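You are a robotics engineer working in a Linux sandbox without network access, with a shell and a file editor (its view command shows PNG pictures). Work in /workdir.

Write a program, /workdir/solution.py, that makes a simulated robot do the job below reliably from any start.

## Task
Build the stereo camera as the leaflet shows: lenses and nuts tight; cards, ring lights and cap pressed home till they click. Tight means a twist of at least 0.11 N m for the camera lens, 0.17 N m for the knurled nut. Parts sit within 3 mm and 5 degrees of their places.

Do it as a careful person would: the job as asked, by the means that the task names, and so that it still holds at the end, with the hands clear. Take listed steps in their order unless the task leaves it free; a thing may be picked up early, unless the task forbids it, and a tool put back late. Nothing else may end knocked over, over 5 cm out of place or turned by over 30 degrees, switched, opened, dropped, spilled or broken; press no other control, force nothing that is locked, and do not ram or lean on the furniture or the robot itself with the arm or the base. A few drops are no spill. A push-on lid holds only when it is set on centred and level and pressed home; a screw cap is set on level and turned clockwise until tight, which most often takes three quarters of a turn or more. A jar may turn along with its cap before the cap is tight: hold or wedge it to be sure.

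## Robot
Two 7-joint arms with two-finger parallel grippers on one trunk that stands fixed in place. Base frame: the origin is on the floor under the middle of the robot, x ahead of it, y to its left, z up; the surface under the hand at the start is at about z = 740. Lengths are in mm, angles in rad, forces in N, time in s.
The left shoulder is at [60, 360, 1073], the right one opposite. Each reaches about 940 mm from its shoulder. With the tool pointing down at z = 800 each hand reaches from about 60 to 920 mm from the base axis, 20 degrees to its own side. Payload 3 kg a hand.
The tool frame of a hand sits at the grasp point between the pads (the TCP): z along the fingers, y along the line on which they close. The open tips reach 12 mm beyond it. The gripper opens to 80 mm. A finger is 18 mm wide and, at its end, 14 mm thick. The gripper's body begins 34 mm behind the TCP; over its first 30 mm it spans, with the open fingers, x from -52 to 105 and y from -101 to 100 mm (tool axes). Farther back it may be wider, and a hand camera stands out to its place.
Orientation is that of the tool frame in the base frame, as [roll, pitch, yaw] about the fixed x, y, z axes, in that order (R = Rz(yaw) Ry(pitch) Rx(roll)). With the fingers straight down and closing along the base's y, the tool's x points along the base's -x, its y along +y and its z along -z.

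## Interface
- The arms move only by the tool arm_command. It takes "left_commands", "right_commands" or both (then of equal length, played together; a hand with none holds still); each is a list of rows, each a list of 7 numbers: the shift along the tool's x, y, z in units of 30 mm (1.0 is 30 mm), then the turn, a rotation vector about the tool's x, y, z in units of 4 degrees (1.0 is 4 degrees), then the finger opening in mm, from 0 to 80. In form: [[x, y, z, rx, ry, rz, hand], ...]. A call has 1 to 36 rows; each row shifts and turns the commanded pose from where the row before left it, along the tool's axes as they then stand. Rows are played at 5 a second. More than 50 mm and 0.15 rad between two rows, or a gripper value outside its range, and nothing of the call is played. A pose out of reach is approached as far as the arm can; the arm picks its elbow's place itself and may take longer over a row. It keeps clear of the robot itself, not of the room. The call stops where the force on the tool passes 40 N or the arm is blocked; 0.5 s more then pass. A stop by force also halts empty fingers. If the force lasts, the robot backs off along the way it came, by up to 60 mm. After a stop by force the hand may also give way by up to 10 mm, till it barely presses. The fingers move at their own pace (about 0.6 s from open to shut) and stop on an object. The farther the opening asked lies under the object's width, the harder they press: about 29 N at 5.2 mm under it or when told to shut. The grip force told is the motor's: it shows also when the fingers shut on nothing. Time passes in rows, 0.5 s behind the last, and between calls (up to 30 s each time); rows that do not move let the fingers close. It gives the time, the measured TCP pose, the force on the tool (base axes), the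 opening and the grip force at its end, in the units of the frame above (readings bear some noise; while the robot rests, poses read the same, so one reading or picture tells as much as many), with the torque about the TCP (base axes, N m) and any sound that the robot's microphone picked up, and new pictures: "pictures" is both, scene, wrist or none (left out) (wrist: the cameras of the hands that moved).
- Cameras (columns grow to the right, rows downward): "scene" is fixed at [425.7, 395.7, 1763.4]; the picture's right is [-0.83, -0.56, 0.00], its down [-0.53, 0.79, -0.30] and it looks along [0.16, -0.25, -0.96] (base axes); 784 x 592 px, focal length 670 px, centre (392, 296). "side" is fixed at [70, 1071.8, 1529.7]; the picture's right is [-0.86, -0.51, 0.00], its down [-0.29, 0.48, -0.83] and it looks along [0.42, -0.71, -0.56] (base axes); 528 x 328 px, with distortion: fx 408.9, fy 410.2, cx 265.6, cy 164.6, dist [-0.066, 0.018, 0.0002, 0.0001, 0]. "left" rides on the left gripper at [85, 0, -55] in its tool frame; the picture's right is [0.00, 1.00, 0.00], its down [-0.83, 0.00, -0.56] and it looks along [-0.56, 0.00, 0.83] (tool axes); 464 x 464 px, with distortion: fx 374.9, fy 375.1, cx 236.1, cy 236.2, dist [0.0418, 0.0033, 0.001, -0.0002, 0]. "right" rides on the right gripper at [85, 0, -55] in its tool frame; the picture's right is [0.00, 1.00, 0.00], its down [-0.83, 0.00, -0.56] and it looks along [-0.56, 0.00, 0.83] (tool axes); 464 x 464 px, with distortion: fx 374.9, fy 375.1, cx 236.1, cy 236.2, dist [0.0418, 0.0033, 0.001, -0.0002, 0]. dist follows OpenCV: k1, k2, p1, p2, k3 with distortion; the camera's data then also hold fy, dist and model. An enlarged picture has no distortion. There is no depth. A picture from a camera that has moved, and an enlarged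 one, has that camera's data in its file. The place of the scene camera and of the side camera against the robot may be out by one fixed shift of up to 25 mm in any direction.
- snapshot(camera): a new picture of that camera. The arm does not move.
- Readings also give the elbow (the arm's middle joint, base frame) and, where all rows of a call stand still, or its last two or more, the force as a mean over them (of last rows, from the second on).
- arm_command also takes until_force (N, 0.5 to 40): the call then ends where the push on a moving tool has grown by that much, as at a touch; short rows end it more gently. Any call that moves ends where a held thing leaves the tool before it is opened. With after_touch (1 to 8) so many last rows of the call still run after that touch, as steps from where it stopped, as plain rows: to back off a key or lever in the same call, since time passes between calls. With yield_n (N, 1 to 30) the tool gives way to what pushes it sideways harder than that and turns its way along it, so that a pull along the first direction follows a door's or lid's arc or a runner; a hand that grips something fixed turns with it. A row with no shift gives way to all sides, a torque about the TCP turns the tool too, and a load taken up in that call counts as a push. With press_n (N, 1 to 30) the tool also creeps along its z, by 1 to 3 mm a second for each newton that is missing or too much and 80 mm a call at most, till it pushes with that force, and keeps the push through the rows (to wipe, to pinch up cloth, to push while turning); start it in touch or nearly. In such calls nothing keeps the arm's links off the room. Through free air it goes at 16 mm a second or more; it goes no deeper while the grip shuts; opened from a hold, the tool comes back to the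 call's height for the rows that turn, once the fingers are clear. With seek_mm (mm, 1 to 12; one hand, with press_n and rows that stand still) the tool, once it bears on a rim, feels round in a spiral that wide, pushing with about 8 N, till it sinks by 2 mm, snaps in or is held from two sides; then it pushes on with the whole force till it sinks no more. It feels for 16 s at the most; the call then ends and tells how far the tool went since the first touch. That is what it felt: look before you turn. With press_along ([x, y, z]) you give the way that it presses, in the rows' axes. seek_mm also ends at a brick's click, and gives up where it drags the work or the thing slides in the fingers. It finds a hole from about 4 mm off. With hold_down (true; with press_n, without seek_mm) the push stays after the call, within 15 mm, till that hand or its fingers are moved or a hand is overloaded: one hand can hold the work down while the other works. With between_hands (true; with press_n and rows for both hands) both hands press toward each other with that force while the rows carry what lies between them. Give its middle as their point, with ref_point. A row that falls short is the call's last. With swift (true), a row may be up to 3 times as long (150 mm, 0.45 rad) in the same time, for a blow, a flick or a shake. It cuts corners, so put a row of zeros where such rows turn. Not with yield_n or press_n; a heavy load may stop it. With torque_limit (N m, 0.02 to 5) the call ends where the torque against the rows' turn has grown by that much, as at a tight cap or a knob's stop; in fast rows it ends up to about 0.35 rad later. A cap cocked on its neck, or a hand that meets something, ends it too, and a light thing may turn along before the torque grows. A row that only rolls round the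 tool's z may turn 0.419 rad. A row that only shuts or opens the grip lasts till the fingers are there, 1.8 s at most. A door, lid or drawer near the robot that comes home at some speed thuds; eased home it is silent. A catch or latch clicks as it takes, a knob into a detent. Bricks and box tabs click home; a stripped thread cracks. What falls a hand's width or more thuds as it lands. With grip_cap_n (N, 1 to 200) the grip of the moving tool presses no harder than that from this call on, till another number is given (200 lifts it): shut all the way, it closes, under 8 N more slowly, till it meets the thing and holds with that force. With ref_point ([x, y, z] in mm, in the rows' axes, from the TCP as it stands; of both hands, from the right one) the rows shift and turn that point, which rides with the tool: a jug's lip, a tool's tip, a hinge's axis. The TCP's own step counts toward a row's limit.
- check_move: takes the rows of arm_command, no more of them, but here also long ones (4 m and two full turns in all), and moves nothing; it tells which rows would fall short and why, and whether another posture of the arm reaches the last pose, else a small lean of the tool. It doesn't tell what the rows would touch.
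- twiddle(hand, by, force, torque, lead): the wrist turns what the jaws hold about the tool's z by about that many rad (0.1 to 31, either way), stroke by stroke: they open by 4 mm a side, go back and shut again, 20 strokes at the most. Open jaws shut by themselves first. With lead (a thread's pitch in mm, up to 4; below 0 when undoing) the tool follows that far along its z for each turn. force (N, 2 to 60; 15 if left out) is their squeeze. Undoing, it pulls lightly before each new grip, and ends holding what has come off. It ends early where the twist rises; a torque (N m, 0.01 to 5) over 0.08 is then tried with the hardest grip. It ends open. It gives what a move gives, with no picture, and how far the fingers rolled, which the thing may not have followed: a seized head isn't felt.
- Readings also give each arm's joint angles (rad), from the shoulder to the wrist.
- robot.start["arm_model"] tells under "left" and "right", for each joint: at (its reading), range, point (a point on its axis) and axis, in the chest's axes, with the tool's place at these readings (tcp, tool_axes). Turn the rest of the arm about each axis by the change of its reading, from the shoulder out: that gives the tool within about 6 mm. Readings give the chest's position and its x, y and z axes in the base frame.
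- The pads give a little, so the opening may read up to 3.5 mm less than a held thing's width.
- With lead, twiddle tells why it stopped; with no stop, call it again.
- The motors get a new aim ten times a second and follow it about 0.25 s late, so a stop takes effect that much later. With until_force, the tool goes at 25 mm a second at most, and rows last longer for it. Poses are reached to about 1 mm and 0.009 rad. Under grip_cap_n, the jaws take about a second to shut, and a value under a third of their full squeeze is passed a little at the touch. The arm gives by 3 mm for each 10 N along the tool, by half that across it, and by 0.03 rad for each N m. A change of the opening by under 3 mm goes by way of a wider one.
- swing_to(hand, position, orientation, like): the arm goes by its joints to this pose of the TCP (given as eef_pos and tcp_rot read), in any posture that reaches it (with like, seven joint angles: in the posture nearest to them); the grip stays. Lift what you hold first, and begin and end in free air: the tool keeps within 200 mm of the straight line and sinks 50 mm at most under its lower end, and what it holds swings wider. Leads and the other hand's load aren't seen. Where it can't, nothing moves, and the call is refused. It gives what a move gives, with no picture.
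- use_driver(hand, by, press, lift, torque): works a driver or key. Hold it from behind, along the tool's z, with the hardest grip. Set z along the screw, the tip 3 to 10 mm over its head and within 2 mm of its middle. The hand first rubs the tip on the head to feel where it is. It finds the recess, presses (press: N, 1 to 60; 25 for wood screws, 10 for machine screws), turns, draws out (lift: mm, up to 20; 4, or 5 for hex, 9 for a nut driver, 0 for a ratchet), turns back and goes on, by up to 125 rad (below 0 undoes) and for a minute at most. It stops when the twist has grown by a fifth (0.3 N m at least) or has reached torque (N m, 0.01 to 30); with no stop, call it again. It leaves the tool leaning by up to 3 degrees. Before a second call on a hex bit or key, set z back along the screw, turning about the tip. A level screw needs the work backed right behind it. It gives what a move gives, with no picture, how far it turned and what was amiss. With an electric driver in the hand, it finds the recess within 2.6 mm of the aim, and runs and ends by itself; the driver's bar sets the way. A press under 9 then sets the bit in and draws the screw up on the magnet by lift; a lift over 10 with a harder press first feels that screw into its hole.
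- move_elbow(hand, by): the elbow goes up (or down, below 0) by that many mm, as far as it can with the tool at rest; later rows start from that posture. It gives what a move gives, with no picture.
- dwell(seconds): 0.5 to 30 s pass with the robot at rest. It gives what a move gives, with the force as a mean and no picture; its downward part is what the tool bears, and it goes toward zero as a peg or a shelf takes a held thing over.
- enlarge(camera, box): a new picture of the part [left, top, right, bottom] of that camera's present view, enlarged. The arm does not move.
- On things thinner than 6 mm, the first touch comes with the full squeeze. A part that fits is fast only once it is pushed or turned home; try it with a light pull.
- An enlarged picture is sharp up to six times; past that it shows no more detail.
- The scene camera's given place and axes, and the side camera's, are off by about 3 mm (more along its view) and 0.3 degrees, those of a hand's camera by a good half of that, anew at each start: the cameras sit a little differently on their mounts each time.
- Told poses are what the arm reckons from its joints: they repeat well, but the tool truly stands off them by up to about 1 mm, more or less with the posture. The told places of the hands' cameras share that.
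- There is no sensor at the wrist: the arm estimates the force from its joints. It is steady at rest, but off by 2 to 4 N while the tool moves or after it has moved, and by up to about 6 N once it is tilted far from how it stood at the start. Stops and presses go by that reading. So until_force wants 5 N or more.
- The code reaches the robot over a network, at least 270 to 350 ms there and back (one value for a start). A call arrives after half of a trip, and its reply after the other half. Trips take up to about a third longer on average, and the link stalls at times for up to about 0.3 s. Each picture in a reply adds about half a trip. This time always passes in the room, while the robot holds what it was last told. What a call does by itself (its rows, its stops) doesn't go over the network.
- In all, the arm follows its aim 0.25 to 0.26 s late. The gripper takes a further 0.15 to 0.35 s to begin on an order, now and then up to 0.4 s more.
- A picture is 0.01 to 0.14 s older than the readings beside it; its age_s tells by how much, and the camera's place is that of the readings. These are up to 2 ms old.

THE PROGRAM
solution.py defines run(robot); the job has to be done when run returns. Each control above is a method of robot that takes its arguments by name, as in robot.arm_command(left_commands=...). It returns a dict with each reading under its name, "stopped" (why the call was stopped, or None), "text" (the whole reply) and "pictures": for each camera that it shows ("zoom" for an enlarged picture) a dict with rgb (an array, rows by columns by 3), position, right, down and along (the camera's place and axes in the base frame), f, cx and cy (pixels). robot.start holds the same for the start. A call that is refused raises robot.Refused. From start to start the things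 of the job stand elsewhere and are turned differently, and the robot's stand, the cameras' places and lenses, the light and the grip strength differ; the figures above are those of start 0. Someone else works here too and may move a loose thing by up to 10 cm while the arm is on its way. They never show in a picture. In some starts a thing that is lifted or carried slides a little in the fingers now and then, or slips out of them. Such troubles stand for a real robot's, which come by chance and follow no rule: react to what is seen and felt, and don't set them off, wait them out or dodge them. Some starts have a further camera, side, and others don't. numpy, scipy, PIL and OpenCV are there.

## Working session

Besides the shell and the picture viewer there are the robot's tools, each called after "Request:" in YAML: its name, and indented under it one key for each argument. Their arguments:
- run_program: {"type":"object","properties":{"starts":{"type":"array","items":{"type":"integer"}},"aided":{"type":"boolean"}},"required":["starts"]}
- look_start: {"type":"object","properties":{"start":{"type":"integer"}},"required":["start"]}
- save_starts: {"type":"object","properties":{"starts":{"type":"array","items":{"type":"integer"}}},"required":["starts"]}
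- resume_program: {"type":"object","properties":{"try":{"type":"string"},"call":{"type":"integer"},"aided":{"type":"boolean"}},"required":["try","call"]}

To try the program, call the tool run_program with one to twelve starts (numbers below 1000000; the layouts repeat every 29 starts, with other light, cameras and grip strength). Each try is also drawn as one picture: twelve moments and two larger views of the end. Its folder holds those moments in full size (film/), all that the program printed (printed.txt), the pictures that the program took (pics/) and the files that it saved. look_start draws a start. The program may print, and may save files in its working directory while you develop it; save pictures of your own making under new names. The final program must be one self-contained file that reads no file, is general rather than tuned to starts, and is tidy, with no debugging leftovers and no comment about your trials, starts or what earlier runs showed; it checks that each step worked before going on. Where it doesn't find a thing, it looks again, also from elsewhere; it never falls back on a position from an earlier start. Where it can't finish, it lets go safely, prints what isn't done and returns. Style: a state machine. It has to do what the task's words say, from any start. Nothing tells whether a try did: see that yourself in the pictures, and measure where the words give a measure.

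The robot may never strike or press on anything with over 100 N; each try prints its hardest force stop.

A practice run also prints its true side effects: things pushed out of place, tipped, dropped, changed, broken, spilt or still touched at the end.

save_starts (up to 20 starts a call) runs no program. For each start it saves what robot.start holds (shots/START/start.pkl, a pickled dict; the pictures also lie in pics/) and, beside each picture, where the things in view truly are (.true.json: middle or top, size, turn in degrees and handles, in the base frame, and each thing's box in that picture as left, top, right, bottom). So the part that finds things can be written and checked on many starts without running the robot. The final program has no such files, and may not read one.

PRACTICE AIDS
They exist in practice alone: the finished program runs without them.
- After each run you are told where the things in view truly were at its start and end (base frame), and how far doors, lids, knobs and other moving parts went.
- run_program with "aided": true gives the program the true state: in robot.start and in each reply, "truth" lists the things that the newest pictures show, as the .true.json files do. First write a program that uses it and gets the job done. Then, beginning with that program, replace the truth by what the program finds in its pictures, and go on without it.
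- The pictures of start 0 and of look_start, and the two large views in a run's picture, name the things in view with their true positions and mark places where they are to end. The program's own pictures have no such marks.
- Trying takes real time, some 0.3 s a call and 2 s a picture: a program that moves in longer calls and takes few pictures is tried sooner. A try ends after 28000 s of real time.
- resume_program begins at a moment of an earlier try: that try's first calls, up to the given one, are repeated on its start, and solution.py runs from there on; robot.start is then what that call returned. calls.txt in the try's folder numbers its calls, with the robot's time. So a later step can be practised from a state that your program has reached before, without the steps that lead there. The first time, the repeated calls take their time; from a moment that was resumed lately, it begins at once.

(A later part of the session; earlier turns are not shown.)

```bash
cd /workdir && cat src/c_survey.py src/z_debug.py fake.py
```

```text
# ---------------------------------------------------------------------------------------------
# Finding things on the table
# ---------------------------------------------------------------------------------------------

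CELL = 4.0
GRID = np.dstack(np.meshgrid(np.arange(340, 1140, CELL), np.arange(-680, 840, CELL), indexing='ij'))
HIDDEN = -1
LEAFLET_WIDTH, LEAFLET_SLOPE, LEAFLET_HEIGHT = 410.0, 60.0, 270.0

# The colours told apart in wide views, each with the least share of its full depth that counts.
HUES = {'table': 0.9, 'grey': 1.0, 'red': 0.45, 'orange': 0.8, 'gold': 0.6, 'yellow': 0.7,
        'green': 0.6, 'blue': 0.9, 'purple': 0.55}
MARKS = {
    'base': ('grey', 'black', 'green', 'blue'), 'hood': ('yellow', 'gold'), 'green card': ('green',),
    'blue card': ('blue',), 'ring light': ('grey',), 'projector': ('gold', 'yellow'),
    'cube': ('red',), 'filter': ('purple',), 'cap': ('orange',), 'nut': ('grey',), 'lens': ('black',),
}
SYMMETRY = {'base': 360, 'hood': 180, 'green card': 180, 'blue card': 180, 'projector': 180, 'cube': 90}


def is_any(labels, *colours):
    return np.isin(labels, [COLOURS.index(name) for name in colours])


def sort_colours(view):
    """Labels each pixel with a colour, taking the table's blue as the measure of the light."""
    tones = view.tones
    bluish = (tones[..., 2] - tones[..., 0] > 0.3) & (tones[..., 1] - tones[..., 0] > 0.15)
    if bluish.mean() > 0.05:
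        tones = tones - np.median(tones[bluish], axis=0) + TONES[0]
    chroma, misfits = np.diff(tones, axis=2), []
    for name, palest in HUES.items():
        hue = np.diff(TONES[COLOURS.index(name)])
        depth = np.clip(chroma @ hue / (hue @ hue), palest, 1.2)
        misfits.append(np.linalg.norm(chroma - depth[..., None] * hue, axis=2))
    labels = np.array([COLOURS.index(name) for name in HUES])[np.argmin(misfits, axis=0)]
    shade = cv2.morphologyEx(tones[..., 1], cv2.MORPH_BLACKHAT, np.ones((45, 45), np.uint8))
    dark = (shade * misfits[0] > 0.055) & (tones[..., 2] < TONES[0, 2] - 0.3)
    labels[dark & is_any(labels, 'table', 'grey', 'blue')] = COLOURS.index('black')
    return labels


def leaflet_board(foot, yaw, width):
    """The leaflet on its stand; it leans away from the robot along `yaw`."""
    cuts = np.linspace(0, LEAFLET_HEIGHT / np.sin(np.radians(LEAFLET_SLOPE)), 25)
    return Thing('leaflet', np.array([*foot, TABLE]), turn(Z, yaw) @ turn(Y, 90 - LEAFLET_SLOPE),
                 [block('white', 30, width, low, high, x=15) for low, high in zip(cuts, cuts[1:])])


class Survey:
    """Wide views of the table, and the search for things in them."""

    def __init__(self, views):
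        self.views, self.labels = views, [sort_colours(view) for view in views]
        for view, labels in zip(self.views, self.labels):
            coarse = np.dstack(np.meshgrid(*[np.arange(2, n, 4) for n in labels.shape[::-1]]))
            hand = is_any(view.render(coarse.reshape(-1, 2), [])[0], 'hand')
            hand = cv2.dilate(hand.reshape(coarse.shape[:2]).astype(np.uint8), np.ones((3, 3)))
            labels[cv2.resize(hand, labels.shape[::-1], interpolation=cv2.INTER_NEAREST) > 0] = HIDDEN
        self.tabletop = self._tabletop()

    def _tabletop(self):
        """The cells of the grid that lie within the outline of the table."""
        bare = (self.share(('table',), TABLE) > 0.6).astype(np.uint8)
        bare = cv2.morphologyEx(bare, cv2.MORPH_OPEN, np.ones((7, 7), np.uint8))
        patches = cv2.findContours(bare, cv2.RETR_EXTERNAL, cv2.CHAIN_APPROX_SIMPLE)[0]
        if patches:
            cv2.fillConvexPoly(bare, cv2.convexHull(max(patches, key=cv2.contourArea)), 2)
        return cv2.erode(bare, np.ones((5, 5), np.uint8)) == 2

    def explain(self, thing, pad=2.0):
        """Blanks out a thing that has been found, so that it is not taken for another."""
        for view, labels in zip(self.views, self.labels):
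            mask = np.zeros(labels.shape, np.uint8)
            for solid in thing.solids:
                pixels, depth = view.project(thing.to_room(solid.grown(pad).edges(X * 1e3, 3.0)[0]))
                if (depth > 10).any():
                    cv2.fillConvexPoly(mask, cv2.convexHull(pixels[depth > 10].astype(np.int32)), 1)
            labels[mask > 0] = HIDDEN

    def share(self, colours, z):
        """For each cell of the grid at height z, the share of views that show these colours."""
        marked, seen = np.zeros((2, *GRID.shape[:2]), np.float32)
        for view, labels in zip(self.views, self.labels):
            pixels = view.project(np.dstack([GRID, np.full(GRID.shape[:2], z)]))[0]
            masks = np.dstack([is_any(labels, *colours), labels != HIDDEN])
            flat = cv2.remap(cv2.blur(masks.astype(np.float32), (3, 3)),
                             pixels.clip(-9, 9999).astype(np.float32), None, cv2.INTER_LINEAR)
            marked, seen = marked + flat[..., 0], seen + flat[..., 1]
        return marked / np.maximum(seen, 0.5)

    def spots(self, model, count):
        """The likeliest places and turns for a thing, judged by its colours alone."""
        share = self.share(MARKS[model.kind], model.middle[2])
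        length, width = np.ptp(model.outline(), axis=0)[:2] / 2
        is_long = length > 50
        if not is_long:
            length = width = (length + width) / 2 + 1
        size = int((length + 20) / CELL)
        cells = np.dstack(np.meshgrid(*[np.arange(-size, size + 1) * CELL] * 2, indexing='ij'))
        yaws, answers = np.arange(0, 180, 5) if is_long else [0], []
        for yaw in yaws:
            own = np.abs(cells @ turn(Z, yaw)[:2, :2])
            off = (own - [length, width]).max(2) if is_long else np.linalg.norm(own, axis=2) - length
            core, rim = off < 0, (off > 5) & (off < 20)
            kernel = core / core.sum() - 0.9 * rim / rim.sum()
            answers.append(cv2.filter2D(share, -1, kernel.astype(np.float32)))
        best, which = np.max(answers, axis=0) * self.tabletop, np.argmax(answers, axis=0)
        for _ in range(count):
            cell = np.unravel_index(best.argmax(), best.shape)
            if best[cell] < 0.1:
                return
            yield GRID[cell], yaws[which[cell]] if is_long else None
            best[np.linalg.norm(GRID - GRID[cell], axis=2) < 22] = 0

    def best_view(self, thing, scene):
        """The view that shows the thing most fully and largest."""
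        def merit(view):
            pixels, depth = view.project(thing.outline(10.0))
            free = view.inside(pixels, 6) & (view.render(pixels, scene)[1] > depth - 15)
            return free.mean() ** 4 * view.focal / np.linalg.norm(thing.middle - view.eye)
        return max(self.views, key=merit)

    def colour_match(self, thing):
        """How well the views show the thing's main colour on it and table around it."""
        main = max(thing.solids, key=lambda s: np.prod(s.half) * (s.colour != 'black')).colour
        main = 'black' if thing.kind == 'lens' else main
        inner, outer = [], []
        for view, labels in zip(self.views, self.labels):
            corners = view.project(thing.outline())[0]
            margin = 10 * view.focal / np.linalg.norm(thing.middle - view.eye)
            pixels = np.linspace(corners.min(0) - margin, corners.max(0) + margin, 40)
            pixels = np.dstack(np.meshgrid(*pixels.T)).reshape(-1, 2)
            pixels = pixels[view.inside(pixels)]
            seen = labels[tuple(np.rint(pixels[:, ::-1]).astype(int).T)]
            colour = view.render(pixels, [thing])[0][seen != HIDDEN]
            marked = is_any(seen[seen != HIDDEN], *MARKS[thing.kind])
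            inner += list(marked[is_any(colour, main)])
            outer += list(marked[is_any(colour, 'table')])
        if min(len(inner), len(outer)) < 15:
            return 0.0
        return float(np.clip((np.mean(inner) - 1.5 * np.mean(outer)) / 0.6, 0, 1))

    def confirm(self, thing, scene, spread, degrees):
        """Fits a thing in its best view and tells how well its edges match."""
        view = self.best_view(thing, scene)
        score, count = fit([view], [thing], scene, on_table(thing, spread, degrees))
        return score * min(1.0, count / (150 if thing.bounds.half[0] > 100 else 20))

    def find(self, model, wanted, scene):
        """Up to `wanted` further things that rest as `model` does, each with how sure it is."""
        found = []
        for place, yaw in self.spots(model, wanted + 3) if wanted else ():
            period = SYMMETRY.get(model.kind, 360) if model.axes[2, 2] > 0.9 else 360
            if yaw is not None:
                yaws, spread, degrees = np.arange(yaw, yaw + period, 180), 9, 2.5
            else:
                yaws, spread, degrees = [0] if model.looks_round else range(0, period, 30), 6, 8
            tries = []
            for angle in yaws:
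                thing = model.placed(model.position + [*(place - model.middle[:2]), 0], model.axes)
                thing.shift(swivel(Z, angle), thing.middle)
                tries.append((self.confirm(thing, scene, spread, degrees), thing))
            score, thing = max(tries, key=lambda item: item[0])
            found.append((self.colour_match(thing) * np.sqrt(score), thing))
            found.sort(key=lambda item: -item[0])
            found = [item for k, item in enumerate(found) if all(
                item[1].distance(other.middle[None])[0] > 6 for _, other in found[:k])]
            if sum(sure > 0.8 for sure, _ in found) >= wanted:
                break
        return found[:wanted]

    def leaflet(self):
        """The leaflet, found by the line where its paper meets the table."""
        paper = self.share(('grey',), TABLE) > 0.6
        table = self.share(('table',), TABLE) > 0.6
        wide = cv2.blur(paper.astype(np.float32), (15, 15)) > 0.5
        points = GRID[np.roll(table, 2, 0) & paper & np.roll(wide, -7, 0) & (GRID[..., 0] > 820)]
        lines = [(yaw, x, own[np.abs(own[:, 0] - x) < 5, 1])
                 for yaw in np.arange(-30, 30.1, 1.0) for own in [points @ turn(Z, yaw)[:2, :2]]
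                 for x in np.unique(np.round(own[:, 0] / CELL) * CELL)]
        yaw, x, along = max(lines, key=lambda line: len(line[2]), default=(0, 0, []))
        if len(along) < 15:
            return None
        foot = turn(Z, yaw)[:2, :2] @ [x - 2, (along.min() + along.max()) / 2]
        return leaflet_board(foot, yaw, max(np.ptp(along), 2 * LEAFLET_WIDTH - np.ptp(along)))


# ===== development hooks =====
import pickle, time, traceback
LOG = open('log.txt', 'w')
CALLS = [0]
TRUTH = {}
NAME = {'camera base': 'base', 'camera cube': 'cube', 'pattern projector': 'projector', 'camera hood': 'hood', 'lens filter': 'filter', 'image card': 'green card', 'power card': 'blue card', 'camera lens': 'lens', 'knurled nut': 'nut', 'ring light': 'ring light', 'projector cap': 'cap'}
VIEWS = []
def log(*a):
    LOG.write(' '.join(str(np.round(x, 2).tolist()) if isinstance(x, (np.ndarray, float, np.floating)) else str(x) for x in a) + '\n'); LOG.flush()
class Spy:
    def __init__(s, r): s.r = r; s.start = r.start; s.Refused = r.Refused; s.last = r.start
    def __getattr__(s, name):
        def call(**k):
            out = getattr(s.r, name)(**k); CALLS[0] += 1
            if 't' in out: s.last = out
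            if out.get('truth'): TRUTH['now'] = out['truth']
            if name == 'arm_command':
                h = 'left' if 'left_commands' in k else 'right'
                log('   .', CALLS[0], out['t'], h[0], len(k[h + '_commands']), {a[:5]: b for a, b in k.items() if 'comm' not in a and a not in ('swift', 'press_along')} or '', out[h + '_eef_pos'], 'F', out[h + '_wrist_force'], 'Tz', out[h + '_wrist_torque'][2], 'w', out[h + '_grip_width'], out[h + '_grip_force'],
                    [l[:150].replace('the force on the tool changed by as much as was asked', 'force') for l in out['text'].split('\n') if l and not l.startswith(('left_', 'right_', 'chest', 't:', 'left joints', 'right joints'))] or '')
            if name == 'twiddle': log('   . twiddle', CALLS[0], out['t'], out['fingers rolled'], out['strokes'], out['stopped'], out[k['hand'] + '_eef_pos'])
            if name == 'check_move' and 'would fall short' in out['text']: log('   check', out['text'][:400])
            return out
        return call
def truth_near(thing):
    c = [t for t in TRUTH.get('now', []) if NAME.get(t['name']) == thing.kind]
    if not c: return ''
    t = min(c, key=lambda t: np.linalg.norm(np.array(t['centre']) - thing.middle))
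    return 'truth %s yaw %s tilt %s foot %s' % (t['centre'], t['yaw'], t['tilt'], t['foot_top_z'][0])
_fit = fit
def fit(views, group, scene, ways, search=True, focus=None):
    p, a = group[0].position.copy(), group[0].axes.copy()
    r = _fit(views, group, scene, ways, search, focus)
    import sys
    who = sys._getframe(1).f_code.co_name
    if who not in ('confirm', 'calibrate'):
        g = group[0]
        log('      fit', who, g.kind, len(group), 'score %.2f n %d' % r, 'moved', g.position - p, Rotation.from_matrix(g.axes @ a.T).as_rotvec(degrees=True), 'at', g.position, round(g.yaw, 1), truth_near(g))
    return r
_look = Arm.look
def look(s):
    v = _look(s); VIEWS.append((CALLS[0], s.side, v.rgb, v.focal, v.centre, v.eye.copy(), v.axes.copy(), s.measured, float(s.reading('grip_width')), TRUTH.get('now')))
    log('   look', len(VIEWS) - 1, s.measured)
    return v
Arm.look = look
def wrap_state(name):
    f = getattr(Builder, name)
    def g(s):
        log('==', name, s.robot.last['t'], len(s.mounted))
        t0 = time.process_time()
        try: r = f(s)
        except Exception as e:
            if 'no way' in str(e): s.setbacks = 99
            log('!!', name, type(e).__name__, e, '' if isinstance(e, Setback) else traceback.format_exc()); raise
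        if name == 'choose' and s.move and r.__name__ in ('sight', 'approach'):
            m = s.move; log('   plan', m.arm.side, m.part.kind, 'step' if m.is_step else 'relocate', m.grip.width, m.pick, '->', m.place, 'cost', m.cost, 'cpu', time.process_time() - t0)
        if name == 'survey': log('   found', [(t.kind[:5], *t.position[:2].round().astype(int).tolist(), round(t.yaw)) for t in s.scene])
        if name == 'calibrate': log('   mounts', *[np.r_[a.mount[:3], np.degrees(a.mount[3:])] for a in s.arms])
        if s.stale: log('   STALE')
        return r
    g.__name__ = name
    setattr(Builder, name, g)
for n in STATES_TO_LOG: wrap_state(n)
def run(robot):
    b = Builder(Spy(robot))
    try: b.run()
    finally:
        log('end', b.robot.last['t'], len(b.mounted))
        pickle.dump([(v[0], v[1], cv2.imencode('.png', v[2])[1]) + v[3:] for v in VIEWS], open('views.pkl', 'wb'))
"""Offline stand-in for the robot: kinematics, crude contact, own renderer. Smoke tests only."""
import sys,os,pickle,json,glob,runpy,numpy as np,cv2
from scipy.spatial.transform import Rotation
os.makedirs('/tmp/fk%s'%sys.argv[1],exist_ok=True); os.chdir('/tmp/fk%s'%sys.argv[1])
M=runpy.run_path('/workdir/solution.py'); globals().update({k:v for k,v in M.items() if not k.startswith('__')})
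class Robot:
    class Refused(Exception): pass
    def __init__(s,n,events=''):
        T={}
        for f in glob.glob(f'/workdir/shots/{n}/pics/*.true.json'):
            for t in json.load(open(f))['things']: T[(t['name'],tuple(t['centre']))]=t
        s.things=[standing(NAME[t['name']],*t['centre'][:2],t['yaw'],t['foot_top_z'][0]) for t in T.values()]
        hood=s.get('hood')
        s.fixed=[standing('holder',*np.mean([t.position[:2] for t in s.things if 'card' in t.kind],0),90),
                 leaflet_board((max(925,hood.position[0]+95,*[t.position[0]+80 for t in s.things if abs(t.position[1]-hood.position[1])<230]),hood.position[1]),0,410)]
        s.start=pickle.load(open('/workdir/shots/0/start.pkl','rb')); s.t=0; s.events=events.split(','); s.seated=[]
        s.p={h:np.array(s.start[h+'_eef_pos']) for h in('left','right')}; s.R={h:tool_axes(np.zeros(6)) for h in s.p}
        s.w={h:80. for h in s.p}; s.held={h:None for h in s.p}; s.tz=0; s.picks=0
    def get(s,k): return [t for t in s.things if t.kind==k][0]
    def support(s,t):
        b=s.get('base')
        for st in STEPS:
            if st[0]==t.kind and t is not b:
                q=nominal_seat(b,st)
                if np.linalg.norm(q.position[:2]-t.position[:2])<2: return q.position[2]+(THREADS[t.kind].travel if t.kind in THREADS else 0),True
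        if 'card' in t.kind and s.fixed[0].distance(np.array([[*t.position[:2],742]]))[0]<0: return 745,False
        g=Ground([o for o in s.things+s.fixed if o is not t]); return g.heights[g.cells(t.outline())].max(),False
    def reply(s,stopped=None,text=''):
        r={'stopped':stopped,'text':text,'t':round(s.t,1)}
        for h in s.p:
            r.update({h+'_eef_pos':s.p[h].round(1).tolist(),h+'_tcp_rot':Rotation.from_matrix(s.R[h]).as_euler('xyz').round(3).tolist(),h+'_grip_width':s.w[h],h+'_grip_force':0,h+'_wrist_force':[0,0,0],h+'_wrist_torque':[0,0,s.tz]})
        return r
    def arm_command(s,left_commands=None,right_commands=None,swift=False,**k):
        h='left' if left_commands else 'right'; rows=left_commands or right_commands; s.t+=.9
        assert len(rows)<=36 and not(swift and 'press_n' in k); json.dumps([rows,k])
        for r in rows:
            d,a=np.linalg.norm(r[:3])*30,np.radians(np.linalg.norm(r[3:6])*4); m=3 if swift else 1
            if d>50*m or a>.15*m: raise AssertionError('row too long %s'%r)
        for r in rows:
            s.t+=.2; p0,R0=s.p[h],s.R[h]; s.p[h]=p0+R0@np.array(r[:3])*30; s.R[h]=R0@Rotation.from_rotvec(np.array(r[3:6])*4,degrees=True).as_matrix()
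            t=s.held[h]
            if t and r[6]>s.w[h]:
                s.held[h]=None; s.tz=0
                if t not in s.seated:
                    t.position[2],ok=s.support(t)
                    if ok: s.seated.append(t)
                t=None
            if not t:
                for o in s.things:
                    for g in GRIPS[o.kind]:
                        e=(o.position+[0,0,g.tips+13]-s.p[h])
                        if np.linalg.norm(e[:2])<6 and abs(e[2])<(8 if o.kind=='nut' else 4) and r[6]<g.width<=s.w[h]:
                            s.held[h]=o; s.w[h]=g.width; s.picks+=o not in s.seated; s.t+=.6
                if not s.held[h]: s.w[h]=r[6]
                for ev in s.events:
                    if ev.startswith('move:'):
                        o=s.get(ev[5:])
                        if np.linalg.norm(o.middle-s.p[h])<200: o.position=o.position+[-20,-75,0]; s.events.remove(ev); log('FAKE moved',ev)
            elif t in s.seated:
                if t.kind in THREADS:
                    t.spun=getattr(t,'spun',0)-Rotation.from_matrix(s.R[h]@R0.T).as_rotvec(degrees=True)[2]; th=THREADS[t.kind]
                    t.position[2]=TABLE+SEATINGS[t.kind].height+th.travel*max(0,1-t.spun/th.degrees); s.tz=.25*(t.spun>th.degrees)
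            else:
                D=s.R[h]@R0.T; t.position=s.p[h]+D@(t.position-p0); t.axes=D@t.axes
                if 'drop:%d'%s.picks in s.events and t.position[2]>790:
                    s.events.remove('drop:%d'%s.picks); t.position[2]=s.support(t)[0]; s.held[h]=None; s.w[h]=0; log('FAKE dropped'); return s.reply('the held thing left the tool')
                if s.p[h][2]<p0[2]-.01:
                    z,ok=s.support(t)
                    if t.position[2]<z:
                        s.p[h][2]+=z-t.position[2]; t.position[2]=z
                        return s.reply('force','heard: snap' if ok and k.get('until_force',0)>12 else '')
        return s.reply()
    def check_move(s,**k): return {'text':'fine'}
    def dwell(s,seconds): s.t+=seconds; return s.reply()
    def enlarge(s,camera,box):
        h=camera; R=s.R[h]; s.t+=.5
        pic=dict(rgb=np.zeros((464,464,3),np.uint8),f=375.,cx=232.,cy=232.,position=s.p[h]+R@[85,0,-55],right=R@[0,1,0],down=R@unit(np.array([-.83,0,-.56])),along=R@unit(np.array([-.56,0,.83])))
        v=View(pic,Thing('hand',s.p[h],R,fingers(s.w[h]))); px=np.dstack(np.meshgrid(np.arange(464.),np.arange(464.))).reshape(-1,2)
        c,d=v.render(px,s.things+s.fixed); P=v.eye+v.rays(px)*d[:,None]
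        c[(c==0)&((P[:,0]<390)|(P[:,1]<-560)|(P[:,1]>830))]=COLOURS.index('grey')
        pic['rgb']=cv2.GaussianBlur(np.array(list(PALETTE.values()),np.uint8)[c].reshape(464,464,3),(0,0),.6)
        return {'pictures':{'zoom':pic},'text':'','stopped':None}
r=Robot(int(sys.argv[1]),sys.argv[2] if len(sys.argv)>2 else ''); M['run'](r)
print('seated',len(r.seated),'t',r.t)
```

```bash
cd /workdir && ls; ls runs 2>/dev/null | tail -30; grep -rhoE "'(stopped|heard)[^']*'" --include=log.txt . | sed -E 's/[0-9]+(\.[0-9]+)?/N/g' | sort | uniq -c | sort -rn | head -40
```

```text
__pycache__
build.sh
collect1.py
crop.py
dev.py
exp2.py
exp3.py
exp_common.py
exp_head.py
fake.py
leaf.py
lib0.py
lib1.py
meas.py
mont.py
pics
runs
short.sh
shots
solution.py
src
start0
t1.py
t2.py
t3.py
t4.py
t5.py
tab.py
v
viewdata.py
viewsurvey.py
011_start145
011_start29
011_start58
011_start87
012_start0
012_start116
012_start145
012_start29
012_start58
012_start87
013_start0
013_start116
013_start145
013_start29
013_start58
013_start87
014_start0
014_start11
014_start2
014_start8
015_start0
015_start11
015_start2
015_start8
016_start0
016_start116
016_start145
016_start29
016_start58
016_start87
     37 'stopped in row N (left hand): the torque grew by the amount asked; the commanded pose is now the measured one'
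     16 'stopped'
     12 'stopped: the twist at the wrist rose to the torque asked for'
      9 'heard: snap'
      4 'stopped in row N (left hand): the held thing left the tool; the commanded pose is now the measured one'
      2 'stopped in row N (right hand): the held thing left the tool; the commanded pose is now the measured one'
      2 'stopped in row N (right hand): the force on the tool passed its limit at N N (the readings are from after the stop); the commanded pose is now the me'
      1 'stopped in row N (right hand): the torque grew by the amount asked; the commanded pose is now the measured one'
      1 'stopped in row N (right hand): the force on the tool passed its limit at N N (the readings are from after the stop); the commande'
      1 'stopped in row N (right hand): it sank and bears again, or is held from two sides; the commanded pose is now the measured one'
```

```bash
cd /workdir && grep -rh "stopped" --include=log.txt --include=calls.txt runs | sed -E 's/.*(stopped)/\1/' | sed -E 's/[0-9]+(\.[0-9]+)?/N/g' | cut -c1-170 | sort | uniq -c | sort -rn | head -30; grep -B3 -A3 "left the tool" runs/015_start8/log.txt runs/015_start11/log.txt | cut -c1-260; cat runs/015_start0/log.txt | grep -v "^   \. " | cut -c1-220 | head -120
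```

```text
     42 stopped in row N (right hand): force; the commanded pose now lies on the row's line, as far along as t"]
     37 stopped in row N (left hand): the torque grew by the amount asked; the commanded pose is now the measured one']
     34 stopped in row N (left hand): the force on the tool changed by as much as was asked; the commanded pose now lies on the row's line"]
     28 stopped in row N (left hand): the torque grew by the amount 
     17 stopped in row N (left hand): force; the commanded pose now lies on the row's line, as far along as th"]
     16 stopped', 'text', 't', 'fingers rolled', 'strokes', 'truth', 'pictures']
     12 stopped: the twist at the wrist rose to the torque asked for']
     12 stopped in row N (left hand): force; the commanded pose now lies on the row's line, as far along as t"]
      7 stopped in row N (right hand): the force on the tool changed by as much as was asked; the commanded pose now lies on the row's lin"]
      6 stopped in row N (left hand): the torque grew by the amount
      4 stopped: the twist at the wrist rose to the torque asked for
      4 stopped in row N (left hand): the held thing left the tool; the commanded pose is now the measured one']
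      3 stopped in row N (right hand): the force on the tool changed by as much as was asked; the commanded pose now lies on the row's li"]
      3 stopped in row N (left hand): the force on the tool changed by as much as was asked; the commanded pose now lies on the row's line, as far along as the tool got"]
      2 stopped in row N (right hand): the held thing left the tool; the commanded pose is now the measured one']
      2 stopped in row N (right hand): the held thing left the tool; the commanded pose is now the measured one 
      2 stopped in row N (right hand): the force on the tool passed its limit at N N (the readings are from after the stop); the commanded pose is now the measured one 
      2 stopped in row N (right hand): the force on the tool passed its limit at N N (the readings are from after the stop); the commanded pose is now the me']
      1 stopped in row N (right hand): the torque grew by the amount asked; the commanded pose is now the measured one']
      1 stopped in row N (right hand): the force on the tool passed its limit at N N (the readings are from after the stop); the commande']
      1 stopped in row N (right hand): the force on the tool changed by as much as was asked; the commanded pose now lies on the row's line, as far along as the tool got"]
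      1 stopped in row N (right hand): it sank and bears again, or is held from two sides; the commanded pose is now the measured one']
      1 stopped in row N (left hand): the held thing left the tool; 
      1 stopped in row N (left hand): the force on the tool changed by as much as was asked; the commanded pose now lies on the row's lin"]
runs/015_start8/log.txt-   . 116 254.7 r 29  [616.4, -70.8, 814.9] F [2.1, 0.4, 0.2] Tz -0.12 w 29.4 4.9 
runs/015_start8/log.txt-   . 117 262.6 r 31 {'grip_': 24} [616.2, -69.9, 815.0] F [3.4, 3.5, -0.3] Tz 0.41 w 29.3 23.6 
runs/015_start8/log.txt-   . 118 264.0 r 1  [615.9, -70.7, 814.2] F [1.0, 0.9, -0.4] Tz 0.02 w 37.0 0.1 
runs/015_start8/log.txt:   . 119 271.5 r 31 {'grip_': 24} [616.0, -72.3, 816.1] F [0.8, 0.5, -0.2] Tz -0.04 w 0.0 7.7 ['stopped in row 31 (right hand): the held thing left the tool; the commanded pose is now the measured one']
runs/015_start8/log.txt:!! screw Setback the right arm was stopped: stopped in row 31 (right hand): the held thing left the tool; the commanded pose is now the measured one 
runs/015_start8/log.txt-== recover 271.5 5
runs/015_start8/log.txt-   . 120 273.2 l 3  [419.6, 570.7, 1038.5] F [0.8, -0.3, 0.1] Tz -0.16 w 45.8 0.1 
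runs/015_start8/log.txt-   . 121 275.4 r 4  [616.6, -73.2, 843.9] F [1.5, -0.9, -1.4] Tz 0.0 w 8.0 0.1 
--
runs/015_start8/log.txt-   . 346 666.1 r 5 {'until': 10} [745.3, -225.6, 770.0] F [-1.0, -0.1, 0.8] Tz 0.29 w 42.0 0.1 
runs/015_start8/log.txt-   . 347 667.8 r 2 {'grip_': 200} [745.3, -225.7, 770.1] F [-0.4, 0.3, 0.8] Tz 0.13 w 29.1 27.2 
runs/015_start8/log.txt-== carry 667.8 5
runs/015_start8/log.txt:   . 348 670.4 r 15  [712.5, -188.4, 862.6] F [-1.1, 0.2, 0.1] Tz -0.01 w 0.0 20.4 ['stopped in row 9 (right hand): the held thing left the tool; the commanded pose is now the measured one']
runs/015_start8/log.txt:!! carry Setback the right arm was stopped: stopped in row 9 (right hand): the held thing left the tool; the commanded pose is now the measured one 
runs/015_start8/log.txt-== recover 670.4 5
runs/015_start8/log.txt-   . 349 671.9 l 3  [420.6, 571.1, 1041.2] F [-0.2, 0.2, 0.6] Tz -0.05 w 77.7 0.1 
runs/015_start8/log.txt-   . 350 673.7 r 3  [713.2, -189.4, 861.8] F [-0.4, 0.4, -1.7] Tz -0.11 w 8.0 0.0 
--
runs/015_start11/log.txt-      fit locate_assembly base 2 score 0.75 n 516 moved [0.02, 0.0, -0.04] [0.0, 0.0, 0.0] at [732.89, 41.94, 739.89] -90.4 truth [734.0, 40.0, 752.0] yaw -90.0 tilt 0 foot 740.0
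runs/015_start11/log.txt-== set_down 89.0 1
runs/015_start11/log.txt-   . 50 91.5 l 4  [733.1, 3.6, 818.2] F [-1.5, -0.6, -0.1] Tz 0.11 w 0.0 23.1 
runs/015_start11/log.txt:   . 51 92.5 l 3 {'until': 9} [733.1, 3.8, 818.4] F [-1.5, -0.8, -1.3] Tz 0.21 w 0.0 23.5 ['stopped in row 1 (left hand): the held thing left the tool; the commanded pose is now the measured one']
runs/015_start11/log.txt-   . 52 96.9 l 17 {'until': 6} [732.7, 4.2, 785.9] F [-2.1, 1.6, 1.5] Tz 0.25 w 0.0 23.9 
runs/015_start11/log.txt-!! set_down Setback the blue card has left the fingers 
runs/015_start11/log.txt-== recover 96.9 1
== survey 0.0 0
   look 0 [620.0, 480.6, 1149.8, -0.08, 20.0, -0.03]
   look 1 [739.4, 299.2, 1099.8, -0.32, 0.17, 0.09]
   look 2 [619.4, 180.0, 1150.7, -0.24, 20.11, 0.09]
   look 3 [620.0, -339.4, 1149.8, 0.29, 19.94, 0.09]
   look 4 [740.2, -159.8, 1099.1, 0.21, 0.11, -0.21]
   look 5 [620.5, -99.7, 1150.1, -0.17, 19.88, -0.09]
   found [('base', 560, 180, 89), ('hood', 774, 220, 67), ('green', 726, 409, 92), ('blue ', 725, 469, 91), ('ring ', 538, -25, 0), ('ring ', 491, -150, 0), ('proje', 831, 428, 50), ('cube', 592, 380, 60), ('cube', 845, 
== calibrate 18.2 0
   look 6 [559.5, 179.8, 899.8, 47.3, 0.0, -0.21]
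   look 7 [559.5, 179.7, 899.8, 127.4, 0.0, -0.03]
   look 8 [560.1, 179.6, 900.1, -33.09, 0.0, -0.02]
   look 9 [558.6, 181.1, 900.4, -19.63, 0.11, 0.09]
   look 10 [559.1, 180.9, 900.3, 60.31, 0.0, -0.02]
   look 11 [559.0, 181.0, 900.3, -100.07, 0.29, 0.03]
   mounts [1.29, -0.77, 0.49, -0.03, -0.02, -0.05] [-1.1, -0.42, -2.41, 0.01, -0.14, -0.07]
== choose 45.4 0
   plan left green card step 9.7 [725.52, 409.37, 784.0, 2.1, 0.0, 0.0] -> [558.26, 143.13, 791.0, -1.33, 0.0, 0.0] cost 0.37 cpu 0.14
== approach 45.4 0
   look 12 [726.1, 409.7, 844.4, 1.92, -0.23, -0.09]
      fit approach green card 1 score 0.99 n 118 moved [-0.47, 0.01, 0.0] [0.0, 0.0, -1.89] at [725.05, 409.38, 745.0] 90.2 truth [725.0, 410.0, 769.0] yaw -90.0 tilt 0 foot 745.0
== grasp 49.6 0
== carry 55.7 0
   look 13 [557.5, 143.1, 871.3, -1.29, 0.0, 0.09]
      fit measure_load green card 1 score 1.00 n 53 moved [-0.22, -0.18, -0.1] [-0.0, -0.0, 0.01] at [557.28, 142.98, 832.2] 88.7 truth [558.0, 143.0, 855.0] yaw -91.0 tilt 0 foot 831.0
      fit measure_load green card 1 score 0.99 n 55 moved [0.93, -0.23, -1.28] [-0.02, -0.95, 0.01] at [558.43, 142.93, 831.02] 88.7 truth [558.0, 143.0, 855.0] yaw -91.0 tilt 0 foot 831.0
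      fit locate_assembly base 1 score 0.75 n 531 moved [0.25, -0.25, 0.0] [0.0, 0.0, -0.01] at [559.38, 180.37, 740.0] 88.7 truth [559.0, 181.0, 752.0] yaw 89.0 tilt 0 foot 740.0
      fit locate_assembly base 1 score 0.75 n 531 moved [0.09, 0.0, -0.17] [0.0, 0.0, -0.0] at [559.47, 180.37, 739.83] 88.7 truth [559.0, 181.0, 752.0] yaw 89.0 tilt 0 foot 740.0
== set_down 58.9 0
== press 65.5 0
== release 68.1 0
== inspect 68.1 0
   look 14 [558.3, 143.2, 850.7, -1.29, 0.0, 0.09]
      fit locate_assembly base 1 score 0.80 n 448 moved [0.07, 0.22, 0.0] [0.0, 0.0, 0.05] at [559.54, 180.59, 739.83] 88.7 truth [560.0, 181.0, 752.0] yaw 89.0 tilt 0 foot 740.0
      fit locate_assembly base 1 score 0.80 n 448 moved [0.04, 0.0, -0.07] [0.0, 0.0, 0.0] at [559.58, 180.59, 739.76] 88.7 truth [560.0, 181.0, 752.0] yaw 89.0 tilt 0 foot 740.0
      fit inspect green card 1 score 0.89 n 94 moved [-0.01, -0.63, -0.12] [0.0, 0.0, 0.0] at [558.72, 142.47, 751.64] 88.7 truth [559.0, 143.0, 776.0] yaw -91.0 tilt 0 foot 752.0
== choose 71.2 1
   plan left blue card step 9.7 [725.26, 469.23, 784.0, 0.68, 0.0, 0.0] -> [560.43, 218.08, 790.76, -1.29, 0.0, 0.0] cost 0.32 cpu 0.02
== approach 71.2 1
   look 15 [726.9, 468.9, 842.5, 0.49, 0.0, -0.09]
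      fit approach blue card 1 score 0.98 n 118 moved [-0.53, 0.33, 0.0] [0.0, 0.0, -0.68] at [724.73, 469.57, 745.0] 90.0 truth [725.0, 470.0, 769.0] yaw -90.0 tilt 0 foot 745.0
== grasp 74.4 1
== carry 80.4 1
   look 16 [559.8, 218.2, 871.0, -1.41, 0.11, -0.21]
      fit measure_load blue card 1 score 0.99 n 53 moved [-0.23, -0.15, -0.06] [-0.0, -0.01, -0.01] at [559.49, 217.91, 831.94] 88.6 truth [559.0, 218.0, 856.0] yaw -91.0 tilt 0 foot 832.0
      fit measure_load blue card 1 score 0.98 n 53 moved [0.5, -0.17, -0.56] [-0.03, -1.15, -0.01] at [560.22, 217.89, 831.44] 88.6 truth [559.0, 218.0, 856.0] yaw -91.0 tilt 0 foot 832.0
      fit locate_assembly base 2 score 0.74 n 532 moved [-0.43, -0.04, 0.0] [0.0, 0.0, -0.06] at [559.15, 180.55, 739.76] 88.6 truth [560.0, 181.0, 752.0] yaw 89.0 tilt 0 foot 740.0
      fit locate_assembly base 2 score 0.75 n 532 moved [-0.0, -0.0, -0.0] [0.0, 0.0, -0.0] at [559.15, 180.55, 739.76] 88.6 truth [560.0, 181.0, 752.0] yaw 89.0 tilt 0 foot 740.0
== set_down 83.7 1
== press 90.3 1
== release 92.9 1
== inspect 92.9 1
   look 17 [559.8, 218.1, 850.0, -1.41, -0.29, 0.09]
      fit locate_assembly base 2 score 0.75 n 438 moved [0.13, -0.55, 0.0] [0.0, 0.0, 0.01] at [559.28, 180.0, 739.76] 88.7 truth [559.0, 180.0, 752.0] yaw 89.0 tilt 0 foot 740.0
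      fit locate_assembly base 2 score 0.75 n 439 moved [0.0, -0.0, -0.0] [0.0, 0.0, 0.0] at [559.29, 180.0, 739.76] 88.7 truth [559.0, 180.0, 752.0] yaw 89.0 tilt 0 foot 740.0
      fit inspect blue card 1 score 0.84 n 102 moved [0.01, 0.36, -0.33] [0.0, 0.0, 0.0] at [560.17, 217.85, 751.42] 88.7 truth [560.0, 218.0, 776.0] yaw -91.0 tilt 1 foot 752.0
== choose 95.9 2
   plan left projector step 33.8 [831.47, 427.56, 778.38, -130.14, 10.0, 0.0] -> [559.29, 180.0, 790.14, -91.34, 10.0, 0.0] cost 0.96 cpu 0.02
== approach 95.9 2
   look 18 [830.8, 427.3, 846.9, -130.42, 10.31, 0.2]
      fit approach projector 1 score 0.77 n 210 moved [-0.77, 0.08, 0.0] [0.0, 0.0, 1.85] at [830.69, 427.64, 740.0] 51.7 truth [831.0, 428.0, 771.0] yaw -128.0 tilt 0 foot 740.0
== grasp 99.9 2
== carry 107.0 2
   look 19 [558.3, 180.3, 868.9, -91.38, 10.31, 0.09]
      fit measure_load projector 1 score 0.94 n 89 moved [-0.02, -0.29, -0.58] [-0.02, 0.0, 0.03] at [558.34, 180.22, 829.94] 88.6 truth [558.0, 181.0, 861.0] yaw -91.0 tilt 0 foot 830.0
      fit measure_load projector 1 score 0.96 n 85 moved [-0.05, -0.95, -1.83] [0.56, -0.01, 0.03] at [558.31, 179.55, 828.69] 88.6 truth [558.0, 181.0, 861.0] yaw -91.0 tilt 0 foot 830.0
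      fit locate_assembly base 3 score 0.68 n 388 moved [-0.08, 0.26, 0.0] [0.0, 0.0, 0.1] at [559.21, 180.26, 739.76] 88.8 truth [559.0, 180.0, 752.0] yaw 89.0 tilt 0 foot 740.0
      fit locate_assembly base 3 score 0.69 n 388 moved [0.01, 0.06, 0.26] [0.0, 0.0, -0.01] at [559.22, 180.33, 740.01] 88.8 truth [559.0, 180.0, 752.0] yaw 89.0 tilt 0 foot 740.0
== set_down 110.3 2
== release 117.3 2
== inspect 117.3 2
   look 20 [558.7, 180.4, 850.0, -91.54, 9.91, 0.02]
      fit locate_assembly base 3 score 0.86 n 492 moved [0.03, -0.25, 0.0] [0.0, 0.0, -0.03] at [559.25, 180.08, 740.01] 88.7 truth [559.0, 180.0, 752.0] yaw 89.0 tilt 0 foot 740.0
      fit locate_assembly base 3 score 0.86 n 487 moved [0.0, 0.04, 0.11] [0.0, 0.0, -0.0] at [559.26, 180.12, 740.12] 88.7 truth [559.0, 180.0, 752.0] yaw 89.0 tilt 0 foot 740.0
      fit inspect projector 1 score 0.77 n 171 moved [-0.22, 0.01, 0.5] [0.0, 0.0, 0.0] at [559.04, 180.13, 752.62] 88.7 truth [559.0, 181.0, 783.0] yaw -91.0 tilt 0 foot 752.0
== choose 120.4 3
   plan left cube step 29.7 [591.53, 380.44, 765.0, -30.14, 0.0, 0.0] -> [557.59, 105.14, 777.12, -91.27, 0.0, 0.0] cost 0.11 cpu 0.04
== approach 120.4 3
   look 21 [591.7, 381.3, 843.8, -30.29, -0.23, -0.21]
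      fit approach cube 1 score 0.84 n 296 moved [0.64, 0.68, 0.0] [0.0, 0.0, -0.92] at [592.17, 381.12, 740.0] 58.9 truth [592.0, 382.0, 759.0] yaw 149.0 tilt 0 foot 740.0
== grasp 123.5 3
== carry 129.9 3
   look 22 [556.7, 106.0, 856.8, -91.42, -0.17, 0.32]
      fit measure_load cube 1 score 0.89 n 138 moved [0.13, -1.69, 0.45] [0.04, -0.0, -0.0] at [556.97, 104.24, 832.25] -1.4 truth [557.0, 106.0, 851.0] yaw 89.0 tilt 1 foot 832.0
      fit measure_load cube 1 score 0.89 n 139 moved [0.12, -1.77, 0.11] [0.76, -0.02, -0.01] at [556.96, 104.15, 831.91] -1.4 truth [557.0, 106.0, 851.0] yaw 89.0 tilt 1 foot 832.0
      fit locate_assembly base 4 score 0.86 n 332 moved [0.12, -0.42, 0.0] [0.0, 0.0, 0.0] at [559.38, 179.7, 740.12] 88.7 truth [559.0, 180.0, 752.0] yaw 89.0 tilt 0 foot 740.0
      fit locate_assembly base 4 score 0.87 n 333 moved [0.0, -0.08, -0.18] [0.0, 0.0, -0.0] at [559.38, 179.62, 739.95] 88.7 truth [559.0, 180.0, 752.0] yaw 89.0 tilt 0 foot 740.0
== set_down 132.9 3
== release 141.7 3
== inspect 141.7 3
   look 23 [558.0, 105.8, 843.8, -91.31, -0.11, -0.09]
      fit locate_assembly base 4 score 0.90 n 335 moved [-0.05, 0.29, 0.0] [0.0, 0.0, -0.0] at [559.33, 179.91, 739.95] 88.7 truth [559.0, 180.0, 752.0] yaw 89.0 tilt 0 foot 740.0
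      fit locate_assembly base 4 score 0.89 n 335 moved [0.01, -0.04, -0.21] [0.0, 0.0, -0.01] at [559.33, 179.87, 739.73] 88.7 truth [559.0, 180.0, 752.0] yaw 89.0 tilt 0 foot 740.0
      fit inspect cube 1 score 0.78 n 229 moved [-0.2, 0.0, 0.03] [0.0, 0.0, 0.0] at [557.45, 104.89, 751.77] 88.7 truth [557.0, 106.0, 771.0] yaw 89.0 tilt 0 foot 752.0
== choose 144.8 4
   plan left cube step 29.7 [845.1, 498.37, 766.38, -22.43, -10.0, 0.0] -> [561.01, 254.85, 778.11, -91.28, -10.0, 0.0] cost 1.49 cpu 0.02
== approach 144.8 4
   look 24 [846.3, 498.1, 845.5, -22.6, -10.03, 0.02]
      fit approach cube 1 score 0.90 n 292 moved [-0.13, -0.26, 0.0] [0.0, 0.0, 0.3] at [844.97, 498.11, 740.0] -22.1 truth [844.0, 499.0, 759.0] yaw -112.0 tilt 0 foot 740.0
== grasp 149.3 4
== carry 157.0 4
   look 25 [560.2, 255.4, 858.2, -91.32, -9.68, -0.09]
      fit measure_load cube 1 score 0.92 n 170 moved [0.33, -1.22, 0.12] [0.07, -0.0, 0.02] at [560.5, 254.33, 831.94] -91.3 truth [561.0, 256.0, 851.0] yaw 179.0 tilt 0 foot 832.0
      fit measure_load cube 1 score 0.95 n 174 moved [0.33, -1.15, -0.11] [1.11, -0.02, 0.02] at [560.5, 254.4, 831.71] -91.3 truth [561.0, 256.0, 851.0] yaw 179.0 tilt 0 foot 832.0
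      fit locate_assembly base 5 score 0.89 n 279 moved [-0.15, -0.05, 0.0] [0.0, 0.0, -0.03] at [559.18, 179.82, 739.73] 88.7 truth [559.0, 180.0, 752.0] yaw 89.0 tilt 0 foot 740.0
      fit locate_assembly base 5 score 0.89 n 279 moved [-0.0, -0.01, -0.01] [0.0, 0.0, -0.0] at [559.18, 179.81, 739.72] 88.7 truth [559.0, 180.0, 752.0] yaw 89.0 tilt 0 foot 740.0
== set_down 160.5 4
== release 167.7 4
== inspect 167.7 4
   look 26 [561.0, 255.8, 845.5, -91.21, -10.31, -0.09]
      fit locate_assembly base 5 score 0.87 n 562 moved [-0.04, -0.04, 0.0] [0.0, 0.0, -0.02] at [559.13, 179.78, 739.72] 88.7 truth [559.0, 180.0, 752.0] yaw 89.0 tilt 0 foot 740.0
      fit locate_assembly base 5 score 0.87 n 562 moved [-0.0, -0.03, -0.03] [0.0, 0.0, -0.0] at [559.13, 179.75, 739.69] 88.7 truth [559.0, 180.0, 752.0] yaw 89.0 tilt 0 foot 740.0
      fit inspect cube 1 score 0.89 n 243 moved [-0.07, 0.0, 0.24] [0.0, 0.0, 0.0] at [560.81, 254.73, 751.93] 88.7 truth [561.0, 256.0, 771.0] yaw 179.0 tilt 0 foot 752.0
== choose 170.8 5
   plan right lens step 29.2 [752.59, -194.4, 770.0, 60.0, 0.0, 0.0] -> [557.38, 104.77, 814.69, 213.66, 0.0, 0.0] cost 0.42 cpu 0.11
== approach 170.8 5
   look 27 [751.9, -193.8, 843.2, 60.02, 0.0, 0.21]
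      fit approach lens 1 score 0.79 n 176 moved [-1.38, -2.86, 0.0] [0.0, 0.0, 0.0] at [751.21, -197.26, 740.0] 0.0 truth [752.0, -197.0, 755.0] yaw 3.0 tilt 0 foot 740.0
== grasp 176.9 5
== carry 183.7 5
```

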